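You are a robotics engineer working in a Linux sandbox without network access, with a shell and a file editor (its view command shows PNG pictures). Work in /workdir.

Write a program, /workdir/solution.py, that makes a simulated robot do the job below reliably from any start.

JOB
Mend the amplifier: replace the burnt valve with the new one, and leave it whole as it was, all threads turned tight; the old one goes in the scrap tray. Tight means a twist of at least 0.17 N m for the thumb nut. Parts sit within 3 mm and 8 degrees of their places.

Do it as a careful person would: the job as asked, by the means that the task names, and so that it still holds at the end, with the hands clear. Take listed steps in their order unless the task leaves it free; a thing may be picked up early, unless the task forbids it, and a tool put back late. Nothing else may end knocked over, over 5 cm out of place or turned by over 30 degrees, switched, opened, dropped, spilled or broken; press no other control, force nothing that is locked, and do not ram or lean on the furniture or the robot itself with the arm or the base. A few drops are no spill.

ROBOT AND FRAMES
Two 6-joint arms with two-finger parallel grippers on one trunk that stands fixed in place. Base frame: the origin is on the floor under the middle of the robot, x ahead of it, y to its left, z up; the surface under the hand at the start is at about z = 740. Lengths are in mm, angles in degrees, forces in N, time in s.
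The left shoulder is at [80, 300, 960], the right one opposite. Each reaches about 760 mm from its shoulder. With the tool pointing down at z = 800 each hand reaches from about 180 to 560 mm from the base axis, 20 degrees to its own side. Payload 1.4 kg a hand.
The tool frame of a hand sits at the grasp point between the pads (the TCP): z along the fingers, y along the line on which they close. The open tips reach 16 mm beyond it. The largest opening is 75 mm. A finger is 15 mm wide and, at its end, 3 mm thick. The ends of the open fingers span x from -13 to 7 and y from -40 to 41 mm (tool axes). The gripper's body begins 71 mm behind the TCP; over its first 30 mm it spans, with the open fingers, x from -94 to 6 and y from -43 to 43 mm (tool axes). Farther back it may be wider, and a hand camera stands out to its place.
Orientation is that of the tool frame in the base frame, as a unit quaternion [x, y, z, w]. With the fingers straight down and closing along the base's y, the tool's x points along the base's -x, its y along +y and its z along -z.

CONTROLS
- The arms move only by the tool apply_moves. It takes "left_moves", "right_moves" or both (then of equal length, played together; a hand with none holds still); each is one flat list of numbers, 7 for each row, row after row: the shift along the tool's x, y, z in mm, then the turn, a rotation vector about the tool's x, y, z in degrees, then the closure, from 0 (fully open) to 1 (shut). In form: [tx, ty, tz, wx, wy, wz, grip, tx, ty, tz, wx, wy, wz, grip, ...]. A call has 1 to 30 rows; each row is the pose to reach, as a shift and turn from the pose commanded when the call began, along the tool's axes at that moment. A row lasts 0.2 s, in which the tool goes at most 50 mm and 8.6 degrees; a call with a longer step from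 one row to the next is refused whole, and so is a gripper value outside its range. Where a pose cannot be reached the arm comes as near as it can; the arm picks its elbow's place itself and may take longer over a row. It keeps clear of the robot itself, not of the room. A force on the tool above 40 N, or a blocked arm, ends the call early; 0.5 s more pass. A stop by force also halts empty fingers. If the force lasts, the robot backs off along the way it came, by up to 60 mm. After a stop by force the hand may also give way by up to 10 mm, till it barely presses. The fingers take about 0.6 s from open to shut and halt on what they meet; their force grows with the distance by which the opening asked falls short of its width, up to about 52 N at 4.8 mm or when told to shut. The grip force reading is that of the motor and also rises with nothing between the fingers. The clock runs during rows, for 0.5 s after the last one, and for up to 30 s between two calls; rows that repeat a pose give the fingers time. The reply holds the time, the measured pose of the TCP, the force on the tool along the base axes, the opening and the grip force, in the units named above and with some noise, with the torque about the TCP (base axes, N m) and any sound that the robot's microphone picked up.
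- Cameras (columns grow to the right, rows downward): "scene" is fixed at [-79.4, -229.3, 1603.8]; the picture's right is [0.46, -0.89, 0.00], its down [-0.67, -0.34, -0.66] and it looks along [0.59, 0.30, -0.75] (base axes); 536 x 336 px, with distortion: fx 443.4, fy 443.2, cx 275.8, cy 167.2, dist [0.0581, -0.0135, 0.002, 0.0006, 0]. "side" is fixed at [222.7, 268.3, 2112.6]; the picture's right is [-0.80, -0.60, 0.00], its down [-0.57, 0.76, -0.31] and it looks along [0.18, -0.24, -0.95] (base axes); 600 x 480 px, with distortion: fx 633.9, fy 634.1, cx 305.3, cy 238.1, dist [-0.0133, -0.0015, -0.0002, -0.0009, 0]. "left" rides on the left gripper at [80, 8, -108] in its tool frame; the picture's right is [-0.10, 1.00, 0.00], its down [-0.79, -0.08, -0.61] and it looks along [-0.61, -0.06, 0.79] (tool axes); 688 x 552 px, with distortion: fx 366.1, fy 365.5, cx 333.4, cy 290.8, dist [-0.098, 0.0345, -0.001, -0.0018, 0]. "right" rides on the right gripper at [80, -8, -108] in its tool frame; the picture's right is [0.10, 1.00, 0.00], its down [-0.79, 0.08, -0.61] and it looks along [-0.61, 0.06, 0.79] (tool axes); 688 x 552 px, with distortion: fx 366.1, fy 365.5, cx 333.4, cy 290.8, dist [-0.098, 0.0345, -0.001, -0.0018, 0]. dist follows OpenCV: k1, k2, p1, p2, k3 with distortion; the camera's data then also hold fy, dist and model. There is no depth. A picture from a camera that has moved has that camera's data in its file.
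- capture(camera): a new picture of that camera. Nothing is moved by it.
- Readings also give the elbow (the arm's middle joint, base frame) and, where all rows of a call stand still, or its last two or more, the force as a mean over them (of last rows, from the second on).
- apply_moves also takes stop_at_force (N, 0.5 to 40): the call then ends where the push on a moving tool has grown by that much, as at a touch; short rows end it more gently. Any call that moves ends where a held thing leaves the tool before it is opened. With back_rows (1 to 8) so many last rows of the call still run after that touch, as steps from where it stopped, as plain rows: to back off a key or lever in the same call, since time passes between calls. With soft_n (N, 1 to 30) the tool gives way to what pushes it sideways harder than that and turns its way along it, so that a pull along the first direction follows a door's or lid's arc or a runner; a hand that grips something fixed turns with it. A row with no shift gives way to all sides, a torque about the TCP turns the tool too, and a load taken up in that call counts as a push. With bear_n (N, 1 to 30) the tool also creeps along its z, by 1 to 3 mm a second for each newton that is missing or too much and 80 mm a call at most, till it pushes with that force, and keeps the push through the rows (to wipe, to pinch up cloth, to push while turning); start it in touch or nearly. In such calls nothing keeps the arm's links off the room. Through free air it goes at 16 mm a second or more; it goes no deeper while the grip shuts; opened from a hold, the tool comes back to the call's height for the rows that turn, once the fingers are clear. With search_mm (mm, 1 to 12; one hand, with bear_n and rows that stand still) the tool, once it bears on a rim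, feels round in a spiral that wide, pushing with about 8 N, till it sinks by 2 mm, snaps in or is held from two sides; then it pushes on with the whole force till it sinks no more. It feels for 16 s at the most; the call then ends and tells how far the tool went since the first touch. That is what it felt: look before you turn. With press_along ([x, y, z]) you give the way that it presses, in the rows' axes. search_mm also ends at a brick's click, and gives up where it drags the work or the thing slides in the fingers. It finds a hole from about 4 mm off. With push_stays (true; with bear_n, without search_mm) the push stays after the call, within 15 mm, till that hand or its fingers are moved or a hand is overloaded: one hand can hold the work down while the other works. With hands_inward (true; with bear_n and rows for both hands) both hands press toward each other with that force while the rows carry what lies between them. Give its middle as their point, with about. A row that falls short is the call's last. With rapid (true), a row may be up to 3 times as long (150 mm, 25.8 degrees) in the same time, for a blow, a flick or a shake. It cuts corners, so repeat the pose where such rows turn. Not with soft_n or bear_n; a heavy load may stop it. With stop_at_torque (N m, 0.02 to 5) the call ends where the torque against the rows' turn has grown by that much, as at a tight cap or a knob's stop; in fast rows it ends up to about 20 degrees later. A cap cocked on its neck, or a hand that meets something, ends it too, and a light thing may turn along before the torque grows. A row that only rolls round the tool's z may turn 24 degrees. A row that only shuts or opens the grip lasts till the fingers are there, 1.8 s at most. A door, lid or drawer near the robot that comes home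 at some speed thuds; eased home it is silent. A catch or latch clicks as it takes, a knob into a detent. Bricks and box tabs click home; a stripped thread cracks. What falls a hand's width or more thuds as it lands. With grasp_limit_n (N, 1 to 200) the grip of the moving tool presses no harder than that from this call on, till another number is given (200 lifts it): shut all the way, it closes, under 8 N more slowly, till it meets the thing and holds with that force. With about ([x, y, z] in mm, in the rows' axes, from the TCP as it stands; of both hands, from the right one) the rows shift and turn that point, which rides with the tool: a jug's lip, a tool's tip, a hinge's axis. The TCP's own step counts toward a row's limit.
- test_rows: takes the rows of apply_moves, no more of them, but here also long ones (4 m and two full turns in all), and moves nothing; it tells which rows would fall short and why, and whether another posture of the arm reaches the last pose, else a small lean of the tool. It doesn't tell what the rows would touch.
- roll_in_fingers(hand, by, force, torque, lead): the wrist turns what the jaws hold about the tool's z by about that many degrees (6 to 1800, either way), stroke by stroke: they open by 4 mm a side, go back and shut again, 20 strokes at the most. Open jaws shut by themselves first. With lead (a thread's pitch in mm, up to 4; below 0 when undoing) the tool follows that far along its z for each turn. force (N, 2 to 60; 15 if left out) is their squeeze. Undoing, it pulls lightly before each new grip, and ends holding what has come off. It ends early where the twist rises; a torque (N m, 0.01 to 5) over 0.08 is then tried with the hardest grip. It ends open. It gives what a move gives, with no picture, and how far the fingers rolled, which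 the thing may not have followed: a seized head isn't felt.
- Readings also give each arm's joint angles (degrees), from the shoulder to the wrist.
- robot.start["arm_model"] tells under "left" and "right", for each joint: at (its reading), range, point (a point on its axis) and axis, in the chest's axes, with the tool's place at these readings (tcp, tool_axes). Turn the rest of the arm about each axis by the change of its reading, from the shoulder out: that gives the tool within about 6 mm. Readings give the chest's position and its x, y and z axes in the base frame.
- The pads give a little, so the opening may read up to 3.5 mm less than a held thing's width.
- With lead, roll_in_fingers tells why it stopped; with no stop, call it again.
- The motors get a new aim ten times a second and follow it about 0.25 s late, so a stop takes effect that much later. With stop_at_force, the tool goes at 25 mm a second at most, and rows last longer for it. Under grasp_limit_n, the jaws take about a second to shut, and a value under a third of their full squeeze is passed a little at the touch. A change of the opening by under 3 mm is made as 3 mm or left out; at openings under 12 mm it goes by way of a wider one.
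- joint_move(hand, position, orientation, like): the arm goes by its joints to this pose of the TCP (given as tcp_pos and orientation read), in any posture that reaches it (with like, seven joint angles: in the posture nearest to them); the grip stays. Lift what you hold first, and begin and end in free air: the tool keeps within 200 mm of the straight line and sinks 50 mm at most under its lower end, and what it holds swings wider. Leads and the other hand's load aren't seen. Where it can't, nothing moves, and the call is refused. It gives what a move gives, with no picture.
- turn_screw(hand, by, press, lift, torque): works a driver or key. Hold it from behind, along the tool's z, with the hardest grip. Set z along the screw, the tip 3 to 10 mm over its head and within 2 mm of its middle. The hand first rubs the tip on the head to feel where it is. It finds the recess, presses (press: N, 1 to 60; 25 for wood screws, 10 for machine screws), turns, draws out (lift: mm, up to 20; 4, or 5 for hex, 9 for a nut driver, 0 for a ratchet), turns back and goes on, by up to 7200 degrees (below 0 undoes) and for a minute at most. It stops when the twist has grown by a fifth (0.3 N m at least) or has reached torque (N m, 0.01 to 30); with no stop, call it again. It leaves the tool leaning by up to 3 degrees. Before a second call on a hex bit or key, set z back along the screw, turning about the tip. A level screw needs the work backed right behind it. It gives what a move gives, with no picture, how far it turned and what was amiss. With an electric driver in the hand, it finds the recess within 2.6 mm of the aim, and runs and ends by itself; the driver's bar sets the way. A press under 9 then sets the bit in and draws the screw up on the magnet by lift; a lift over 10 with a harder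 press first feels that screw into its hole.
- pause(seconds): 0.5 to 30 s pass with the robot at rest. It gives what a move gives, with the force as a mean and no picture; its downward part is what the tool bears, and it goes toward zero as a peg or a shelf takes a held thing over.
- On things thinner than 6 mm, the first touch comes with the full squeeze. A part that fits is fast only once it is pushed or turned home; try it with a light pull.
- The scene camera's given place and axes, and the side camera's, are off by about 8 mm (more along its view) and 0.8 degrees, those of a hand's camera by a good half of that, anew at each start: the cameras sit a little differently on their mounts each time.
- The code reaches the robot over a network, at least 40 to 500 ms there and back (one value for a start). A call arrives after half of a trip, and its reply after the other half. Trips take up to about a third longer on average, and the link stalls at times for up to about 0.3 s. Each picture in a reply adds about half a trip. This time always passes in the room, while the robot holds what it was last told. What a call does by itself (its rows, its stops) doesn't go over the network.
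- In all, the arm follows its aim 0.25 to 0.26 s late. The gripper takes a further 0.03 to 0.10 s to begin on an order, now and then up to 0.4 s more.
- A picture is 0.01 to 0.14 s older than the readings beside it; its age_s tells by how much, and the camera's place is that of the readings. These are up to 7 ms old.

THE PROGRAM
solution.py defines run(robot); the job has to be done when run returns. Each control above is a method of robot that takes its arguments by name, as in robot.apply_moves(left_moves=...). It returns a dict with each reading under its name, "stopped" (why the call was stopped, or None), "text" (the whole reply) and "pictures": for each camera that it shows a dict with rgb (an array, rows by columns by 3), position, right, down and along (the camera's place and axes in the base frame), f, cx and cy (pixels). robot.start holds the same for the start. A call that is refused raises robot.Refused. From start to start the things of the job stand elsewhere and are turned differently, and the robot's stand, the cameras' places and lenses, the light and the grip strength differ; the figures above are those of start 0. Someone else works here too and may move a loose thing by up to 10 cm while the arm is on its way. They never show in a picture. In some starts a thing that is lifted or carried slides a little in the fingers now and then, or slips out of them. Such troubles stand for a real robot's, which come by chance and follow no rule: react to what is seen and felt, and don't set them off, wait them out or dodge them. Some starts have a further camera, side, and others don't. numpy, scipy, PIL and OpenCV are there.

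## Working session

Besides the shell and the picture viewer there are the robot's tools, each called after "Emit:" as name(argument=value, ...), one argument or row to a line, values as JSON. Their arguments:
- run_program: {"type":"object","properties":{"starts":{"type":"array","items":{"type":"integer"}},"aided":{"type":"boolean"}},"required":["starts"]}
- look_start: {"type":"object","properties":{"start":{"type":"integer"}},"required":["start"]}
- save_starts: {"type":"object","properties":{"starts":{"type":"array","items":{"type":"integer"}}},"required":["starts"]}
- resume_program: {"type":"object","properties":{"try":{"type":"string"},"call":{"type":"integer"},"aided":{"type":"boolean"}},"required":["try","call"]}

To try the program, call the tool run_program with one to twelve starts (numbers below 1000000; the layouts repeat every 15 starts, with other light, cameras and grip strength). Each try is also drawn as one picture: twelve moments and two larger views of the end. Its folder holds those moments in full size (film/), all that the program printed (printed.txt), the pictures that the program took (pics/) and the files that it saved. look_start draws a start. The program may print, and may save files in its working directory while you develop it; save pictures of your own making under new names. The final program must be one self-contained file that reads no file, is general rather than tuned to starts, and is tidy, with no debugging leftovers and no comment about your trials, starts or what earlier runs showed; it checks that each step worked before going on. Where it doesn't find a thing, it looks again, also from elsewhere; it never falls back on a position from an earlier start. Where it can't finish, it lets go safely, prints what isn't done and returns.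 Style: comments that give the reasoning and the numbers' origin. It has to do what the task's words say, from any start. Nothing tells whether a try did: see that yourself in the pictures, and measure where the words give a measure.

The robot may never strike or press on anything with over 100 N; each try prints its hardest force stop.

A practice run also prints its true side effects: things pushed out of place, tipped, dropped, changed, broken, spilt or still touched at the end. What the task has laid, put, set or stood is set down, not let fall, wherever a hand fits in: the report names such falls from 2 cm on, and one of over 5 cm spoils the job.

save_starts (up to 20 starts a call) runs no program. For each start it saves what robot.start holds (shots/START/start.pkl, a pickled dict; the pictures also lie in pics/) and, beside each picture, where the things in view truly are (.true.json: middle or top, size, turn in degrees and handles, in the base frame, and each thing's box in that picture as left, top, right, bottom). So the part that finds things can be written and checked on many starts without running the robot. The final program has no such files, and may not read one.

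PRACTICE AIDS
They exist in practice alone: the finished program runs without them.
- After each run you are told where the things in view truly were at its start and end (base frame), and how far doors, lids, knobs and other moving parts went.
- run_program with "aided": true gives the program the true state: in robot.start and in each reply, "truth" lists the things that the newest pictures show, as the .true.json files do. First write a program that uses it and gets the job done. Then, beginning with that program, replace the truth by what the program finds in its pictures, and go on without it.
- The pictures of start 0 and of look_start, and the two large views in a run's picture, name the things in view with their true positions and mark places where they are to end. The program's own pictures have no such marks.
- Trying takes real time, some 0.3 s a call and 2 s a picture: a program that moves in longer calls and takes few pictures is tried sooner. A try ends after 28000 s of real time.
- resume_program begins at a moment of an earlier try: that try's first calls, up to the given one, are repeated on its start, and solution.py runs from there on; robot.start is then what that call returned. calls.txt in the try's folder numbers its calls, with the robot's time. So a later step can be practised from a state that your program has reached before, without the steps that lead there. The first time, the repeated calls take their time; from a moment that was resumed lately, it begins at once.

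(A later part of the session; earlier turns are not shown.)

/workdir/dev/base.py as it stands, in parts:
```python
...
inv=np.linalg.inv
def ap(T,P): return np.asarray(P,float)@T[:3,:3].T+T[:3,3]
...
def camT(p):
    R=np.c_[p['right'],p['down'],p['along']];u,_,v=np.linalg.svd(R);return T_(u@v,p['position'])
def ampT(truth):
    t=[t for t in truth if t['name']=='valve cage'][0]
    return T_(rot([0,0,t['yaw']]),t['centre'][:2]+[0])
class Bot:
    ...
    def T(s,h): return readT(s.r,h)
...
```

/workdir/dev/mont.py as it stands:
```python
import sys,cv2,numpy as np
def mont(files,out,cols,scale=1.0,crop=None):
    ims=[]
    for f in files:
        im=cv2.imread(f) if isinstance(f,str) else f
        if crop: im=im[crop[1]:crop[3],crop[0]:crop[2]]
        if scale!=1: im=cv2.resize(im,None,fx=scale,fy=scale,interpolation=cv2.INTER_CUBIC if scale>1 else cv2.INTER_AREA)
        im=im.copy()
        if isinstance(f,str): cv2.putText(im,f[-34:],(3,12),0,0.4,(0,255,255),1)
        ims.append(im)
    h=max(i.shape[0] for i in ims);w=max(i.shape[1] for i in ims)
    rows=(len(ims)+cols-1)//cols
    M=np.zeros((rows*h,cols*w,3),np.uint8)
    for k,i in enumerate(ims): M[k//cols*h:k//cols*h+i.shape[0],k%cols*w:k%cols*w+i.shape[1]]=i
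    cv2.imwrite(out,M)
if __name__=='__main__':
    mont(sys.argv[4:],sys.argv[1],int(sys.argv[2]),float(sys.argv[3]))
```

Emit:
run_program(
  starts=[0],
  aided=true,
)

```text
start 0: the program ran to its end; ended at 84 s after 57 calls; force stops 0; side effects: none; picture: runs/003_start0/film.png
truly, at the start (base frame, mm): valve cage middle [425.0, -170.0, 860.0], turned -135.0 degrees; preamp valve middle [467.0, -128.0, 821.0], turned -135.0 degrees; new valve middle [414.0, -79.0, 755.0], turned 144.0 degrees; rectifier valve middle [383.0, -213.0, 826.0], turned -135.0 degrees; thumb nut middle [496.0, -99.0, 897.0], turned -135.0 degrees; thumb nut middle [354.0, -242.0, 897.0], turned -135.0 degrees; burnt valve middle [425.0, -170.0, 831.0], turned -135.0 degrees; amp scrap top [660.0, -9.0, 744.0], turned 168.0 degrees; amplifier chassis middle [448.0, -193.0, 822.0], turned -135.0 degrees; amplifier tone knob middle [352.0, -180.0, 775.0], turned to -135.0 degrees (shut -135.0, open 135.0); red bar magnet middle [319.0, -401.0, 752.0], turned -135.0 degrees; blue bar magnet middle [349.0, -431.0, 752.0], turned -135.0 degrees; brass base plate middle [270.0, -352.0, 760.0], turned -135.0 degrees; amplifier volume knob middle [386.0, -146.0, 775.0], turned to -135.0 degrees (shut -135.0, open 135.0); bass pickup cover middle [395.0, -482.0, 750.0], turned -135.0 degrees; cream bobbin middle [163.0, -441.0, 746.0], turned -135.0 degrees
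truly, at the end (base frame, mm): valve cage middle [425.0, -170.0, 860.0], turned -135.0 degrees; preamp valve middle [467.0, -128.0, 821.0], turned -135.0 degrees; new valve middle [414.0, -79.0, 755.0], turned 144.0 degrees; rectifier valve middle [383.0, -213.0, 826.0], turned -135.0 degrees; thumb nut middle [496.0, -99.0, 897.0], turned -135.0 degrees; thumb nut middle [354.0, -242.0, 897.0], turned -135.0 degrees; burnt valve middle [425.0, -170.0, 831.0], turned -135.0 degrees; amp scrap top [660.0, -9.0, 744.0], turned 168.0 degrees; amplifier chassis middle [448.0, -193.0, 822.0], turned -135.0 degrees; amplifier volume knob middle [386.0, -146.0, 775.0], turned to -135.0 degrees (shut -135.0, open 135.0); amplifier tone knob middle [352.0, -180.0, 775.0], turned to -135.0 degrees (shut -135.0, open 135.0); brass base plate middle [270.0, -352.0, 760.0], turned -135.0 degrees; red bar magnet middle [319.0, -401.0, 752.0], turned -135.0 degrees; leaflet middle [709.0, -285.0, 873.0], turned -124.0 degrees; blue bar magnet middle [349.0, -431.0, 752.0], turned -135.0 degrees; scrap tray middle [660.0, -9.0, 753.0], turned 168.0 degrees
truly, parts that move: amplifier tone knob turns from -135 (shut) to 135 (open) degrees: -135 at the start, -135 to -135 on the way, -135 at the end; amplifier volume knob turns from -135 (shut) to 135 (open) degrees: -135 at the start, -135 to -135 on the way, -135 at the end
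 [2.06 1.58 1.4  1.68 1.69 1.7 ] [0.7, -1.6, 2.2]
2.25 [2.04 1.45 1.7  1.81 1.89 1.84] [0.2, -1.6, 0.5]
2 [1.97 1.45 1.68 1.8  1.64 1.85] [0.4, 0.4, 0.5]
1.5 [1.72 1.4  1.75 1.66 1.66 1.71] [0.7, 0.3, -0.1]
1 [1.46 1.44 1.6  1.78 1.58 1.67] [-1.2, -0.1, -0.8]
0.5 [1.08 1.44 1.49 1.51 1.22 1.23] [0.1, 1.2, -1.0]
0 [0.34 1.34 0.63 1.24 0.88 0.86] [0.5, 1.1, -1.3]
-0.5 [0.22 0.87 0.44 0.79 0.16 0.35] [0.1, 0.1, -3.1]
-1 [-0.23  0.35  0.14  0.18 -0.36 -0.03] [0.3, 1.3, -3.0]
-1.5 [-1.08 -0.04 -0.46 -0.34 -0.66 -0.54] [0.2, 1.2, -2.4]
-1 [-0.91 -0.13 -0.51 -0.41 -0.74 -0.63] [0.7, 0.1, -1.3]
-0.5 [-0.68 -0.09 -0.5  -0.35 -0.68 -0.38] [0.5, -0.1, -0.8]
0 [-0.63 -0.07 -0.48 -0.36 -0.41 -0.52] [0.9, -0.8, 0.9]
0.5 [-0.04 -0.18 -0.26 -0.29 -0.14 -0.33] [0.8, -1.0, 0.6]
pause [ 0.07 -0.08 -0.34 -0.05 -0.23 -0.22]
jm [-0.08 -0.18 -0.19 -0.22 -0.23 -0.27] 
0 [-0.08 -0.18 -0.19 -0.22 -0.23 -0.27] [-0.7, 0.3, 1.1]
0.25 [ 0.   -0.09 -0.28 -0.1  -0.21 -0.29] [1.4, 0.2, 1.9]
0.5 [ 0.04 -0.15 -0.05 -0.16 -0.19 -0.25] [1.5, -0.8, 1.8]
1 [ 0.45 -0.    0.03  0.2   0.3   0.28] [0.2, 0.4, 1.3]
-1 [-0.44  0.02 -0.18  0.17 -0.16 -0.  ] [0.3, 1.0, -1.0]
32 (0, 20, 850) 90 45 [ 34.8    3.81   7.57  66.77 -24.66  99.44] [-0.51  1.16 -0.83 -0.87  1.01 -1.06]
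34 (0, 20, 850) 135 55 [14.29  5.35  1.54 66.47  0.52 32.27] [ 0.48 -0.53  0.96 -0.61 -0.95  0.95]
36 (0, 20, 850) 180 60 [ 23.35   5.65   1.56  66.53  -4.8  -46.85] [-0.37 -0.72  0.79 -0.62  0.68  0.9 ]
38 (0, 20, 850) 180 80 [ 35.59   3.8    7.95  65.3  -17.63 -93.72] [-0.61  1.17 -0.94  0.91  1.15  0.85]
40 (0, 20, 850) 90 75 [  7.11   6.99   0.48  71.26   7.62 101.22] [ 0.44 -0.96  1.14 -0.74 -0.79 -1.15]
42 (0, 20, 850) 225 65 [  15.32    3.8     3.55   68.04    5.97 -105.62] [-0.41  1.4  -0.97  1.06  0.6   1.04]
44 (0, 0, 915) 90 45 [ 25.76   5.53   7.26  61.51 -22.5   89.86] [-0.69 -0.33 -0.83  0.87  0.91 -1.16]
46 (0, 0, 915) 135 55 [14.77 15.17 -6.25 64.45  0.38 32.73] [ 0.41 -0.9   0.99 -0.7  -0.78  1.01]
48 (0, 0, 915) 180 60 [ 29.28  14.58  -4.14  63.86  -6.44 -41.12] [-0.46 -0.19 -0.44  0.03  0.87  0.83]
50 (0, 0, 915) 180 80 [ 39.46  13.52   3.13  65.15 -18.46 -79.21] [-0.57  0.96 -0.57 -0.81  1.07  0.84]
53 (0, 0, 915) 90 75 [  6.29   7.49   7.09  64.25   7.78 100.4 ] [ 0.55 -0.8  -1.11 -0.13 -1.01 -0.98]
55 (0, 0, 915) 225 65 [ 26.29  10.73   0.14  67.     2.77 -85.74] [-0.48 -0.71  0.64 -0.4   0.65  1.01]
57 (0, 0, 915) 270 70 [  26.86   18.77  -11.01   80.41    1.25 -108.6 ] [-0.45 -1.05  1.04 -0.76  0.83  1.11]
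```

```bash
cd /workdir; ls runs/003_start0/pics | tr '\n' ' '; python3 dev/mont.py v/a.png 3 0.9 $(ls runs/003_start0/pics/0[1-9]*_right.png | head -12)
```

```text
000_left.json 000_left.png 000_right.json 000_right.png 000_scene.json 000_scene.png 000_side.json 000_side.png 037_right.json 037_right.png 039_right.json 039_right.png 042_right.json 042_right.png 044_right.json 044_right.png 047_right.json 047_right.png 050_right.json 050_right.png 053_right.json 053_right.png 055_right.json 055_right.png 058_right.json 058_right.png 060_right.json 060_right.png 064_right.json 064_right.png 067_right.json 067_right.png 069_right.json 069_right.png 
```

View /workdir/v/a.png

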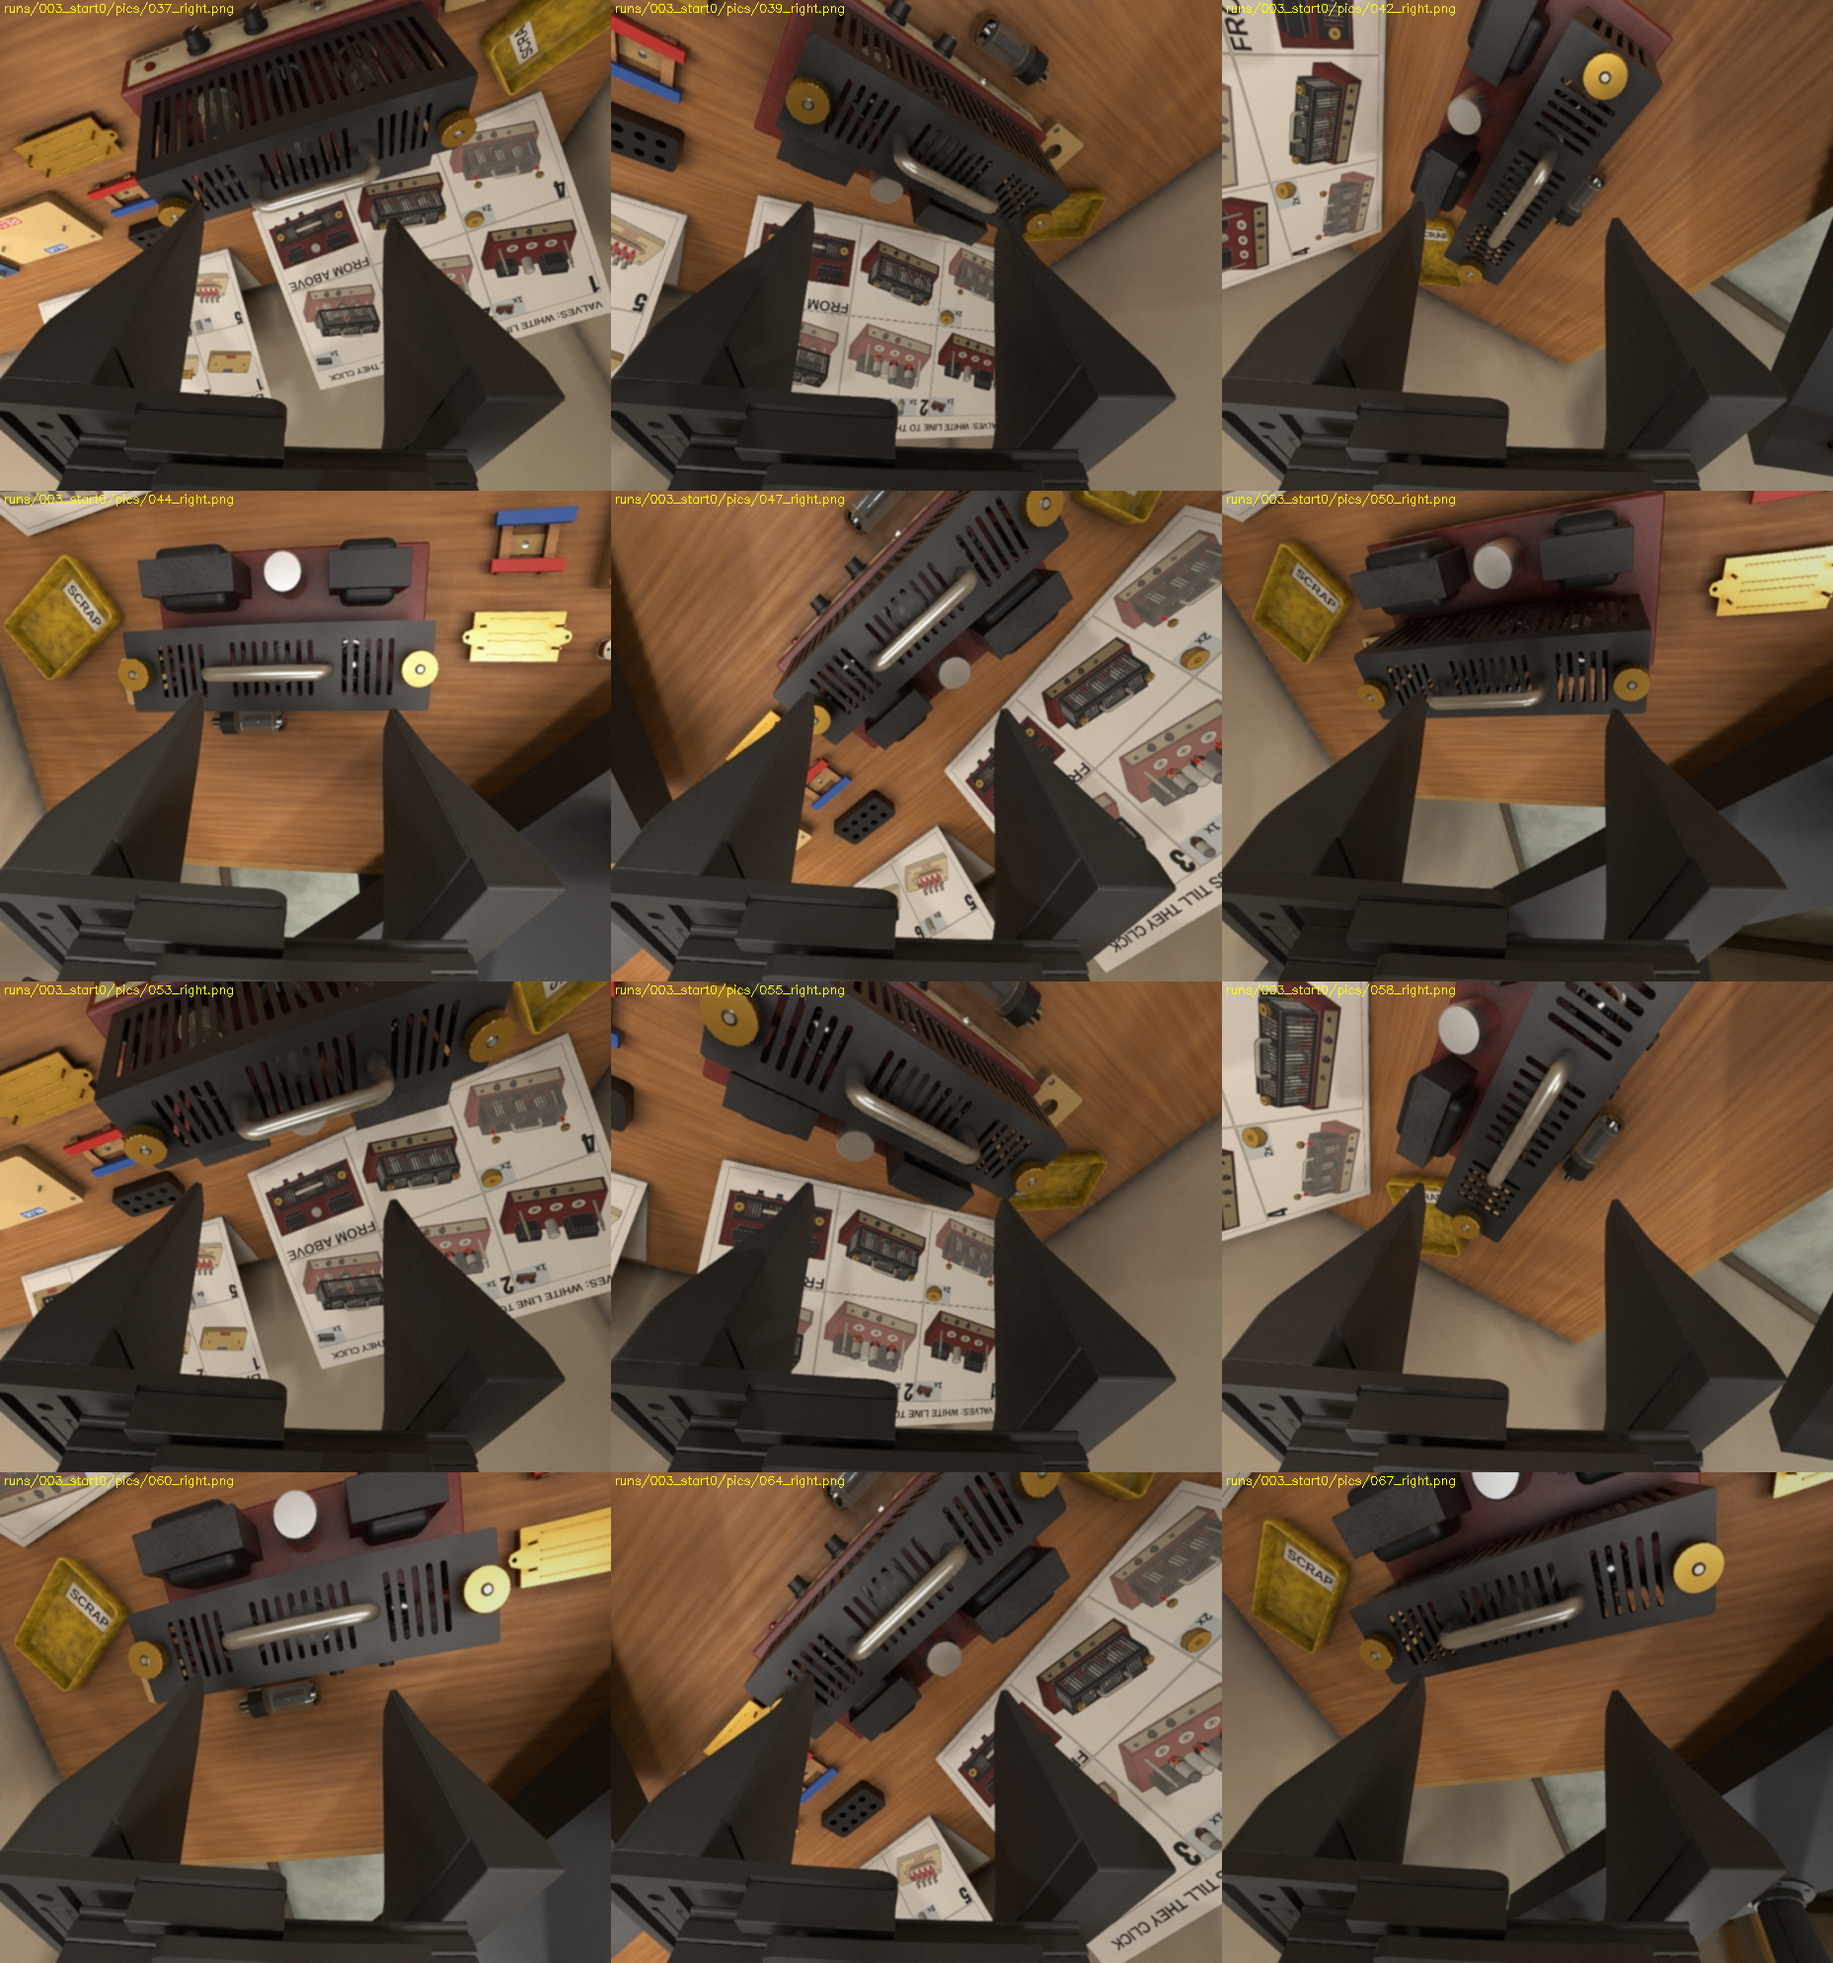

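```bash
cd /workdir; cat > dev/vis.py <<'E'
from base import *
class View:
    def __init__(s,p,T=None):
        s.rgb=p['rgb'];s.K=np.array([[p['f'],0,p['cx']],[0,p.get('fy',p['f']),p['cy']],[0,0,1]]);s.dist=np.array(p.get('dist',[0]*5),float)
        s.T0=camT(p);s.T=s.T0.copy() if T is None else T;s.h,s.w=s.rgb.shape[:2]
    def pix(s,C):
        z=np.maximum(C[...,2],1e-3);x=C[...,0]/z;y=C[...,1]/z;r=np.minimum(x*x+y*y,2.2);k1,k2,p1,p2,k3=s.dist
        g=1+r*(k1+r*(k2+r*k3))
        return np.stack([s.K[0,0]*(x*g+2*p1*x*y+p2*(r+2*x*x))+s.K[0,2],s.K[1,1]*(y*g+p1*(r+2*y*y)+2*p2*x*y)+s.K[1,2]],-1)
    def proj(s,P,T=None): return s.pix(ap(inv(s.T if T is None else T),P))
    def rays(s,uv):
        n=cv2.undistortPointsIter(np.asarray(uv,float).reshape(-1,1,2),s.K,s.dist,None,None,(3,20,1e-6)).reshape(-1,2)
        return np.c_[n,np.ones(len(n))]
    def onz(s,uv,z):
        d=s.rays(uv)@s.T[:3,:3].T;return s.T[:3,3]+d*((z-s.T[2,3])/d[:,2])[:,None]
def load(run):
    return pickle.load(open(f'/workdir/runs/{run}/log.pkl','rb'))
def snaps(L,cam=None):
    out=[]
    for i,e in enumerate(L['log']):
        for c,p in e['r'].get('pictures',{}).items():
            if cam in(None,c): out.append(dict(i=i+1,cam=c,p=p,last=e['last'],tag=e['tag'],truth=e['r'].get('truth'),cmd=e['cmd']))
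    return out
def boxlines(lo,hi):
    c=np.array([[x,y,z] for x in(lo[0],hi[0]) for y in(lo[1],hi[1]) for z in(lo[2],hi[2])],float)
    return [np.linspace(c[i],c[j],12) for i in range(8) for j in range(i) if bin(i^j).count('1')==1]
def circle(c,r,n=40):
    a=np.linspace(0,2*np.pi,n);return np.array(c)+r*np.c_[np.cos(a),np.sin(a),0*a]
def draw(im,v,lines,A,col=(0,255,0),sc=1):
    for l in lines:
        C=ap(inv(v.T)@A,l)
        if C[:,2].min()>5: cv2.polylines(im,[np.int32(((v.pix(C)+.5)*sc-.5)*16)],False,col,1,cv2.LINE_AA,4)
E
cat > dev/t1.py <<'E'
from vis import *
from mont import mont
L=load('003_start0');A=ampT(L['start']['truth']);ims=[]
ln=boxlines((-113,-31,796),(113,31,890))+boxlines((-130,-38,740),(130,102,796))+[circle((x,0,904),12) for x in(-101,101)]
for s in snaps(L)[:6]:
    v=View(s['p']);im=v.rgb[...,::-1].copy();draw(im,v,ln,A);ims.append(im[:380])
mont(ims,'/workdir/v/a.png',2)
E
cd dev; python3 t1.py
```

```text
(no output)
```

View /workdir/v/a.png

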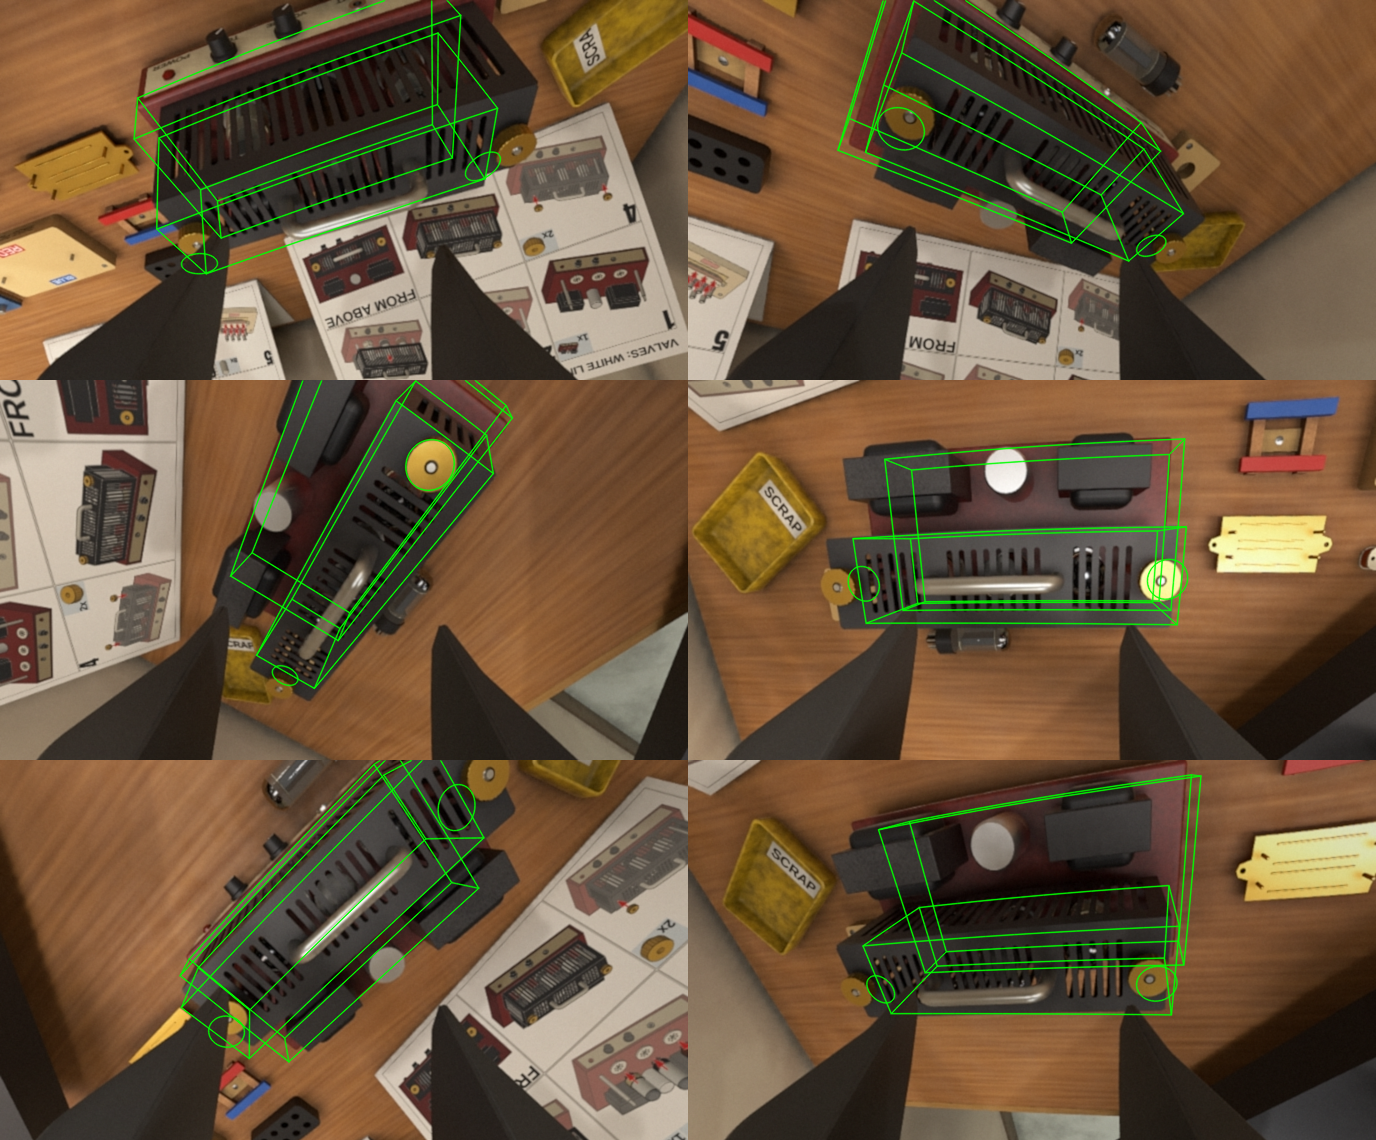

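```bash
cd /workdir; python3 -c "
import cv2,sys
sys.path.insert(0,'dev')
from mont import mont
g=lambda n,c:cv2.resize(cv2.LUT(cv2.imread(n)[c[1]:c[3],c[0]:c[2]],(255*(__import__('numpy').arange(256)/255)**.65).astype('uint8')),None,fx=2.6,fy=2.6,interpolation=cv2.INTER_CUBIC)
p='runs/003_start0/pics/'
mont([g(p+'037_right.png',(110,0,390,260)),g(p+'050_right.png',(250,0,530,260)),g('runs/002_start0/pics/007_right.png',(200,110,480,370)),g('shots/0/pics/000_right.png',(280,0,688,260))[:,-728:]],'v/a.png',2)"
```

```text
(no output)
```

View /workdir/v/a.png

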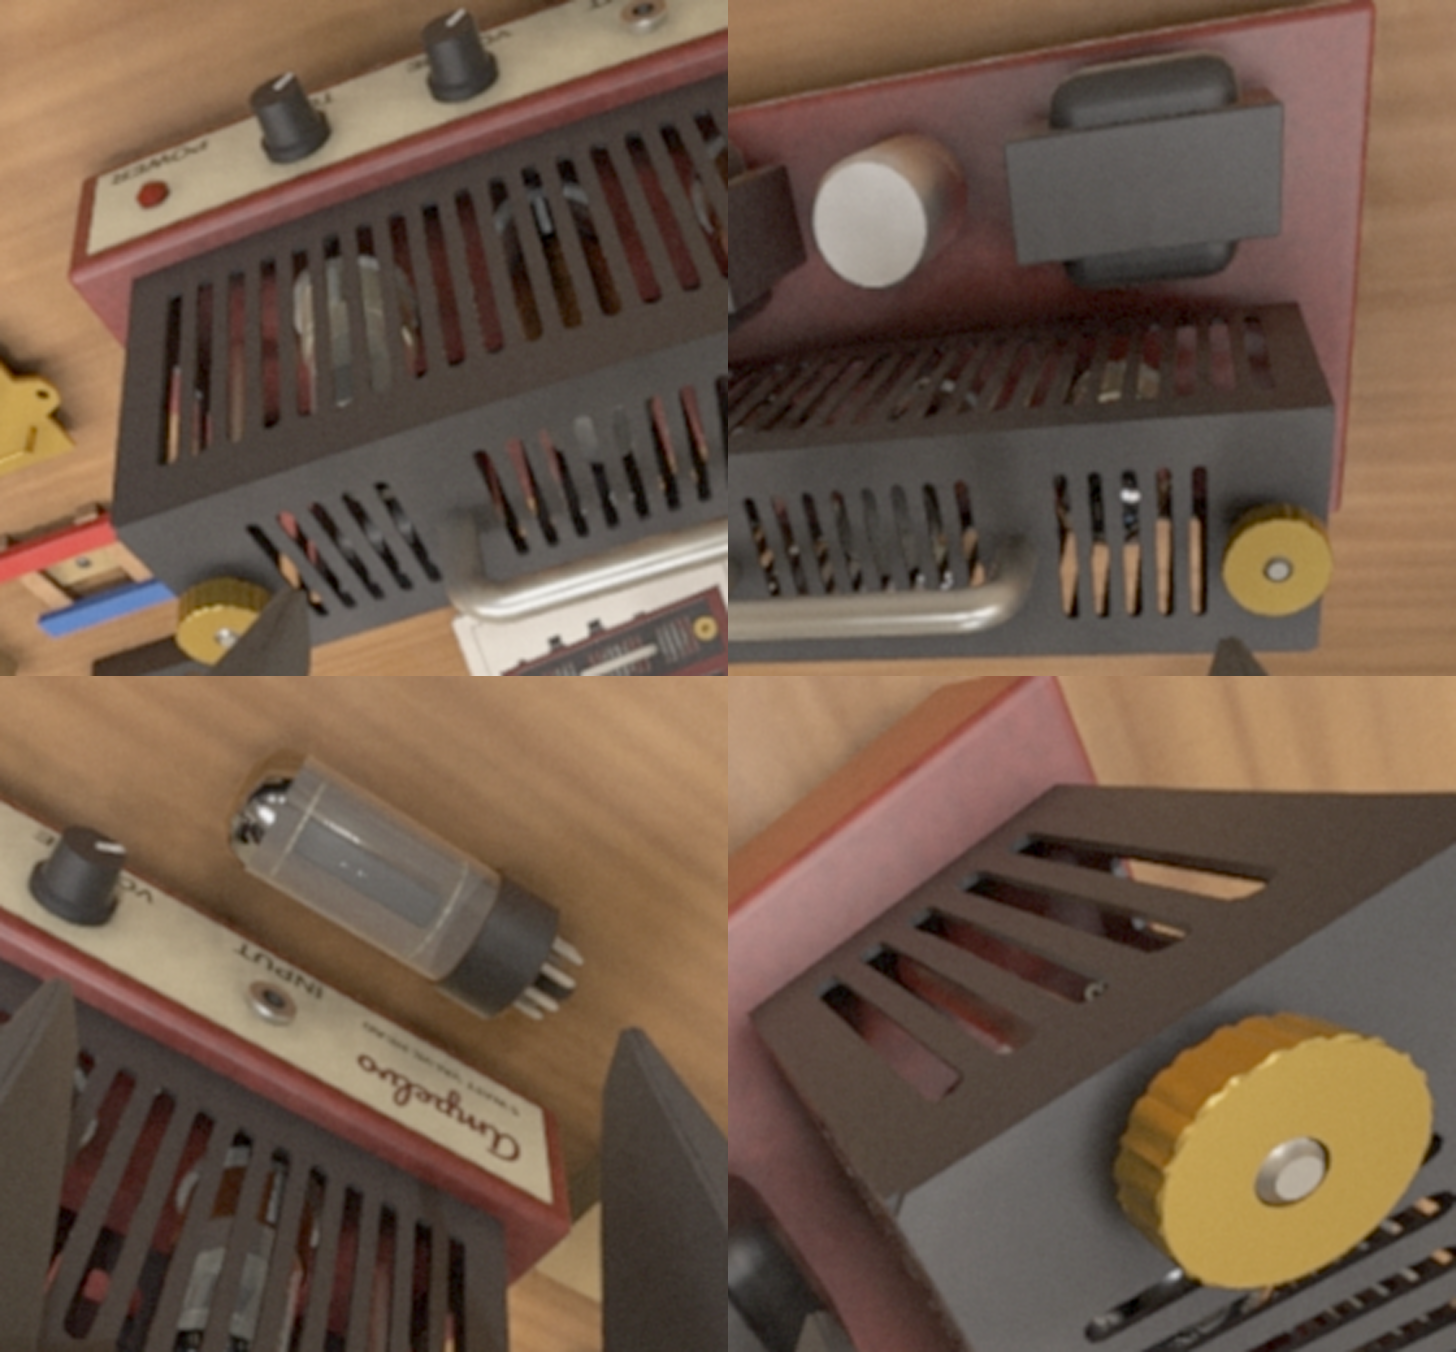

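```bash
cd /workdir; cat > dev/track.py <<'E'
from vis import *
# material: (top colour, side colour) as RGB
COL=dict(table=((160,108,62),)*2,red=((100,48,48),(85,42,32)),dark=((60,56,54),(44,36,32)),cream=((165,145,110),)*2,
  brass=((160,122,45),(105,68,20)),steel=((170,160,150),(110,95,85)),slot=((28,20,18),)*2,white=((190,180,165),(150,135,120)),
  ply=((190,150,90),(140,100,55)),hole=((70,48,30),)*2,yellow=((135,105,18),(110,80,12)),glass=((95,85,75),)*2,black=((42,38,36),)*2)
MAT={k:i for i,k in enumerate(COL)}
def feat(rgb):
    L=np.log(np.asarray(rgb,np.float32)+12)
    return np.stack([.6*(L[...,0]+L[...,1])/2,1.6*(L[...,0]-L[...,1]),1.2*(L[...,1]-L[...,2])],-1)
FEAT=feat(np.array(list(COL.values())).reshape(-1,3))
class Body:
    def __init__(s,solids,T=None,step=3.):
        s.solids=solids;s.T=np.eye(4) if T is None else T;P=[];D=[];I=[]
        for k,(kind,m,g,*opt) in enumerate(solids):
            if opt and opt[0]=='hide': continue
            if kind=='box':
                lo,hi=np.array(g,float).reshape(3,2).T
                for a in range(3):
                    if hi[a]-lo[a]<5: continue
                    n=max(1,int((hi[a]-lo[a]-3)/step));t=lo[a]+1.5+(hi[a]-lo[a]-3)*(np.arange(n)+.5)/n;b,c=(a+1)%3,(a+2)%3
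                    for u in ((lo[b],hi[b]) if hi[b]-lo[b]>1 else (hi[b],)):
                        for w in ((lo[c],hi[c]) if hi[c]-lo[c]>1 else (hi[c],)):
                            p=np.zeros((n,3));p[:,a]=t;p[:,b]=u;p[:,c]=w;P.append(p);D.append(np.tile(np.eye(3)[a],(n,1)));I+= [k]*n
            else:
                x,y,r,z0,z1=g;n=max(10,int(2*np.pi*r/step*1.5));a=np.arange(n)*2*np.pi/n
                for z in ((z0,z1) if z1-z0>1 else (z1,)):
                    P.append(np.c_[x+r*np.cos(a),y+r*np.sin(a),z+0*a]);D.append(np.c_[-np.sin(a),np.cos(a),0*a]);I+=[k]*n
        s.P=np.vstack(P);s.D=np.vstack(D);s.I=np.array(I);s.step=step
    def edges(s,eye):
        e=ap(inv(s.T),eye);P=[s.P];D=[s.D];I=[s.I]
        for k,(kind,m,g,*opt) in enumerate(s.solids):
            if kind=='cyl' and g[4]-g[3]>4 and not opt:
                x,y,r,z0,z1=g;d=np.hypot(e[0]-x,e[1]-y)
                if d<1.5*r: continue
                z=np.arange(z0+1.5,z1-1,s.step*.7)
                for sg in(-1,1):
                    a=np.arctan2(e[1]-y,e[0]-x)+sg*np.arccos(r/d)
                    P.append(np.c_[x+r*np.cos(a)+0*z,y+r*np.sin(a)+0*z,z]);D.append(np.tile([0,0,1.],(len(z),1)));I.append(np.full(len(z),k))
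        return ap(s.T,np.vstack(P)),np.vstack(D)@s.T[:3,:3].T,np.concatenate(I)
    def cast(s,eye,dirs,best,mat):
        o=ap(inv(s.T),eye);d=dirs@s.T[:3,:3];d=np.where(np.abs(d)<1e-9,1e-9,d)
        for kind,m,g,*opt in s.solids:
            if kind=='box':
                t=(np.array(g,float).reshape(3,2)-o[:,None])/d[:,:,None];a=t.min(2);t0=a.max(1);t1=t.max(2).min(1);top=a[:,2]>=t0
            else:
                x,y,r,z0,z1=g;ox,oy=o[0]-x,o[1]-y;A=d[:,0]**2+d[:,1]**2;B=ox*d[:,0]+oy*d[:,1];q=B*B-A*(ox*ox+oy*oy-r*r);w=np.sqrt(np.maximum(q,0))
                tz=np.sort(np.c_[(z0-o[2])/d[:,2],(z1-o[2])/d[:,2]],1);side=(-B-w)/A
                t0=np.maximum(side,tz[:,0]);t1=np.where(q>0,np.minimum((-B+w)/A,tz[:,1]),-1);top=tz[:,0]>=side
            hit=(t0<t1)&(t0>0)&(t0<best);best[hit]=t0[hit];mat[hit]=-1 if opt and opt[0]=='hide' else 2*MAT[m]+~top[hit]
def cast(bodies,eye,dirs):
    best=np.where(dirs[:,2]<-.02,(740-eye[2])/np.minimum(dirs[:,2],-.02),5e3);mat=np.zeros(len(dirs),int)
    for b in bodies: b.cast(eye,dirs,best,mat)
    return best,mat
def unit(v): return v/np.maximum(np.linalg.norm(v,axis=-1,keepdims=True),1e-9)
def samples(v,bodies,others=(),pad=0):
    eye=v.T[:3,3];E=[b.edges(eye) for b in bodies];P,D,I=(np.concatenate([e[k] for e in E]) for k in range(3));B=np.concatenate([np.full(len(e[0]),i) for i,e in enumerate(E)])
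    C=ap(inv(v.T),P);uv=v.pix(C);ok=(C[:,2]>20)&(uv>3-pad).all(1)&(uv<(v.w-4+pad,v.h-4+pad)).all(1)
    P,D,uv,I,B=P[ok],D[ok],uv[ok],I[ok],B[ok];ray=P-eye;t=np.linalg.norm(ray,axis=1);ray/=t[:,None];w=np.cross(ray,D);sin=np.linalg.norm(w,axis=1);w=unit(w)
    al=list(bodies)+list(others);off=1.5/v.K[0,0]
    t1,m1=cast(al,eye,unit(ray+w*off));t2,m2=cast(al,eye,unit(ray-w*off))
    near=np.minimum(t1,t2);e=FEAT[m1]-FEAT[m2]
    ok=(np.abs(near-t)<1.5+3*off*t)&(m1>=0)&(m2>=0)&(np.linalg.norm(e,axis=1)>.05)&(sin>.25)
    P,D,uv,w,e=P[ok],D[ok],uv[ok],w[ok],e[ok]
    tg=unit(v.proj(P+D*.2)-uv);n=np.c_[-tg[:,1],tg[:,0]];n*=np.sign(((v.proj(P+w*.2)-uv)*n).sum(1))[:,None]
    return dict(P=P,n=n,e=e,uv=uv,I=I[ok],B=B[ok],m=np.c_[m1,m2][ok])
def prep(v):
    if hasattr(v,'F'): return
    im=cv2.GaussianBlur(v.rgb.astype(np.float32),(0,0),.7);v.im=im;v.F=feat(im)
    F=cv2.GaussianBlur(v.F,(0,0),1.0)
    G=np.concatenate([cv2.Sobel(F,cv2.CV_32F,1,0,scale=1/8),cv2.Sobel(F,cv2.CV_32F,0,1,scale=1/8)],2)
    G/=np.sqrt((G*G).sum(2,keepdims=True)+.035**2)
    if not hasattr(v,'mask'): v.mask=np.zeros((v.h,v.w),np.uint8)
    G[v.mask>0]=0;v.G=G;v.Gb={}
def shift(x,pivot):
    R=rot(x[3:]);return T_(R,pivot-R@pivot+x[:3])
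def jac(v,P,pivot):
    uv=v.proj(P);return np.stack([(v.proj(ap(shift(d*.02,pivot),P))-uv)/.02 for d in np.eye(6)],-1)
def coarse(v,S,L,pivot,keep=4,rng=None,n=2500):
    """L: 6xk root of the prior covariance"""
    rng=np.random.default_rng(0);idx=rng.permutation(len(S['P']))[:260];P=S['P'][idx]
    J=(jac(v,P,pivot)@L).astype(np.float32);uv=S['uv'][idx].astype(np.float32);E=(S['n'][idx][:,:,None]*unit(S['e'][idx])[:,None,:]).reshape(-1,6).astype(np.float32)
    def score(Z,sig):
        if sig not in v.Gb: v.Gb[sig]=np.pad(cv2.GaussianBlur(v.G,(0,0),sig),((1,1),(1,1),(0,0))).reshape(-1,6)
        q=uv+(Z.astype(np.float32)@J.reshape(-1,J.shape[2]).T).reshape(len(Z),-1,2)+1.5
        i=np.clip(q[...,1],0,v.h+1).astype(np.int32)*(v.w+2)+np.clip(q[...,0],0,v.w+1).astype(np.int32)
        return np.einsum('zpk,pk->z',v.Gb[sig].take(i,0),E)
    H=np.einsum('pi,pik->pk',S['n'][idx],J);H=H.T@H/len(H)
    def jitter(px): return np.linalg.cholesky(inv(H/px**2+np.eye(len(H))*4))
    Z=rng.normal(size=(n,L.shape[1]));Z[0]=0;Z[:n//4]*=.5
    for sig,px,k,m in((4,4,40,30),(4,2.5,30,30),(2,1.5,20,40),(2,1,12,40),(1,.6,keep,0)):
        s=score(Z,sig);o=np.argsort(-s)[:600];ch=[]
        alive=np.ones(len(o),bool);Zo=Z[o]
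        while alive.any() and len(ch)<k:
            z=Zo[alive.argmax()];ch.append(z);d=Zo-z;alive&=np.einsum('zi,ij,zj->z',d,H,d)>max(px*1.3,2.5)**2
        Z=np.array(ch)
        if m: Z=np.vstack([Z,np.repeat(Z,m,0)+rng.normal(size=(len(Z)*m,Z.shape[1]))@jitter(px).T])
    return Z
def search(v,uv,n,e,R):
    t=np.arange(-R-1,R+1.01,.5);tg=np.c_[-n[:,1],n[:,0]];F=0;I=0
    for a in(-1.2,0,1.2):
        q=((uv+a*tg)[:,None]+t[None,:,None]*n[:,None]).astype(np.float32)
        F=F+cv2.remap(v.F,q[...,0],q[...,1],cv2.INTER_LINEAR,borderMode=cv2.BORDER_REPLICATE)/3
        I=I+cv2.remap(v.im,q[...,0],q[...,1],cv2.INTER_LINEAR,borderMode=cv2.BORDER_REPLICATE)/3
    bad=cv2.remap(v.mask,q[...,0],q[...,1],cv2.INTER_NEAREST,borderValue=1)[:,1:-1]>0
    g=F[:,2:]-F[:,:-2];mag=np.linalg.norm(g,axis=2);al=np.einsum('ptk,pk->pt',g,unit(e))
    good=np.clip(al/(mag+1e-6),0,1)**2*np.minimum(mag/.06,1)
    gi=np.linalg.norm(I[:,2:]-I[:,:-2],axis=2);a,b,c=gi[:,:-2],gi[:,1:-1],gi[:,2:]
    peak=(b>a)&(b>=c)&~bad[:,1:-1]&(mag[:,1:-1]>.018)
    pos=t[2:-2]+.25*(a-c)/np.minimum(a-2*b+c,-1e-6)*peak
    return pos,good[:,1:-1]*peak*np.sqrt(b/(b.max(1,keepdims=True)+1e-6)),~bad[:,len(t)//2-1]
def refine(v,S,L,pivot,z,radii=(5,2.5),sig=.5):
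    for R in radii:
        P=ap(shift(L@z,pivot),S['P']);uv=v.proj(P);pos,good,seen=search(v,uv,S['n'],S['e'],R)
        J=np.einsum('pi,pik->pk',S['n'],jac(v,P,pivot))@L;dz=np.zeros(len(z));ar=np.arange(len(P))
        for c in (R*.5,R*.35,R*.25,max(R*.2,.6),max(R*.2,.6)):
            r=pos-(J@dz)[:,None];W=good/(1+(r/c)**2)**2;k=W.argmax(1);w=W[ar,k]
            Hm=(J.T*w)@J/(sig**2*8)
            dz=np.linalg.solve(Hm+np.eye(len(z)),(J.T*w)@pos[ar,k]/(sig**2*8)-z)
        z=z+dz
    return dict(z=z,H=Hm,w=w,seen=seen,sum=w.sum(),frac=w.sum()/max(seen.sum(),1),res=pos[ar,k]-J@dz,obs=uv+S['n']*pos[ar,k][:,None])
def fit(v,bodies,L,pivot,others=(),wide=True,camera=False):
    """moves bodies (or, with camera, the view) ; returns dict"""
    prep(v);pivot=np.array(pivot,float);T0=[b.T for b in bodies]
    S=samples(v,bodies,others,pad=30 if wide else 0)
    if len(S['P'])<8: return None
    Z=coarse(v,S,L,pivot) if wide else [np.zeros(L.shape[1])]
    f=max((refine(v,S,L,pivot,z) for z in Z),key=lambda f:f['sum']-.5*f['z']@f['z'])
    M=shift(L@f['z'],pivot);Tv=v.T
    if camera: v.T=inv(M)@Tv
    else:
        for b in bodies: b.T=M@b.T
    S=samples(v,bodies,others)
    v.T=Tv
    for b,T in zip(bodies,T0): b.T=T
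    if len(S['P'])<8: return None
    if not camera: S['P']=ap(inv(M),S['P'])
    f=refine(v,S,L,pivot,f['z'],(3,2));f['M']=shift(L@f['z'],pivot);f['S']=S
    return f
def finger_mask(v,h):
    m=np.zeros((v.h,v.w),np.uint8)
    cv2.fillPoly(m,[np.int32([[0,410],[150,290],[205,215],[240,215],[243,430],[420,430],[420,215],[455,215],[520,300],[688,410],[688,552],[0,552]])],1);v.mask=m
def show(v,f,sc=1,gamma=.75):
    im=cv2.LUT(v.rgb[...,::-1].copy(),(255*(np.arange(256)/255)**gamma).astype(np.uint8));im=cv2.resize(im,None,fx=sc,fy=sc,interpolation=cv2.INTER_CUBIC)
    if f:
        for p,w,s in zip(f['obs']-f['S']['n']*f['res'][:,None],f['w'],f['seen']):
            if s: cv2.circle(im,tuple(np.int32(((p+.5)*sc-.5)*16)),14,(0,255,0) if w>.25 else (255,0,255),-1,cv2.LINE_AA,4)
    return im
E
cat > dev/t2.py <<'E'
from track import *
from mont import mont
L=load('003_start0');A=ampT(L['start']['truth']);ims=[]
amp=Body([('box','red',(-130,130,-38,102,740,796)),('box','cream',(-125,125,-38.3,-38,745,791)),('box','dark',(-113,113,-31,31,796,890)),('cyl','brass',(-101,0,11.7,895,904)),('cyl','brass',(101,0,11.7,895,904)),
 ('box','dark',(-110,-40,45,90,796,860),'hide'),('box','dark',(45,110,45,90,796,850),'hide'),('box','dark',(-45,45,-6,6,890,924),'hide')],A)
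out=[]
for s in snaps(L):
    v=View(s['p']);finger_mask(v,'right');t=time.time()
    f=fit(v,[amp],np.diag([6,6,6,3,3,3.]),v.T[:3,3]+v.T[:3,2]*100,camera=True)
    v.T=inv(f['M'])@v.T;out.append(v.T)
    print(f['z'],round(f['sum']),round(f['frac'],2),round(time.time()-t,2));ims.append(show(v,f)[:380])
pickle.dump(out,open('poses3.pkl','wb'))
mont(ims[:12],'/workdir/v/a.png',3,.85)
E
cd dev; python3 t2.py
```

```text
[-1.77  3.15  1.63  0.89 -0.6  -0.03] 202 0.36 0.16
[-2.11  0.72  1.43  0.69 -0.67 -0.01] 175 0.42 0.11
[-0.92 -1.    1.64  0.62 -0.55  0.02] 183 0.55 0.1
[ 0.08 -0.29  2.42  0.77 -0.55  0.01] 156 0.52 0.1
[-0.43  1.74  2.55  0.62 -0.79 -0.16] 179 0.55 0.1
[ 0.76 -1.17  2.16  0.54 -0.76  0.02] 225 0.54 0.11
[-1.51  2.89  1.51  0.84 -0.67  0.01] 138 0.46 0.11
[-1.97  0.8   1.51  0.69 -0.55 -0.05] 123 0.44 0.1
[-0.78 -0.53  1.66  0.6  -0.39  0.03] 104 0.53 0.09
[-0.09 -0.27  2.48  0.83 -0.43  0.01] 141 0.54 0.1
[-0.56  1.77  2.6   0.59 -0.82 -0.17] 149 0.52 0.1
[ 0.4  -0.79  2.02  0.56 -0.65  0.05] 178 0.63 0.09
[ 1.09 -0.24  1.91  0.6  -0.63  0.01] 176 0.62 0.09
```

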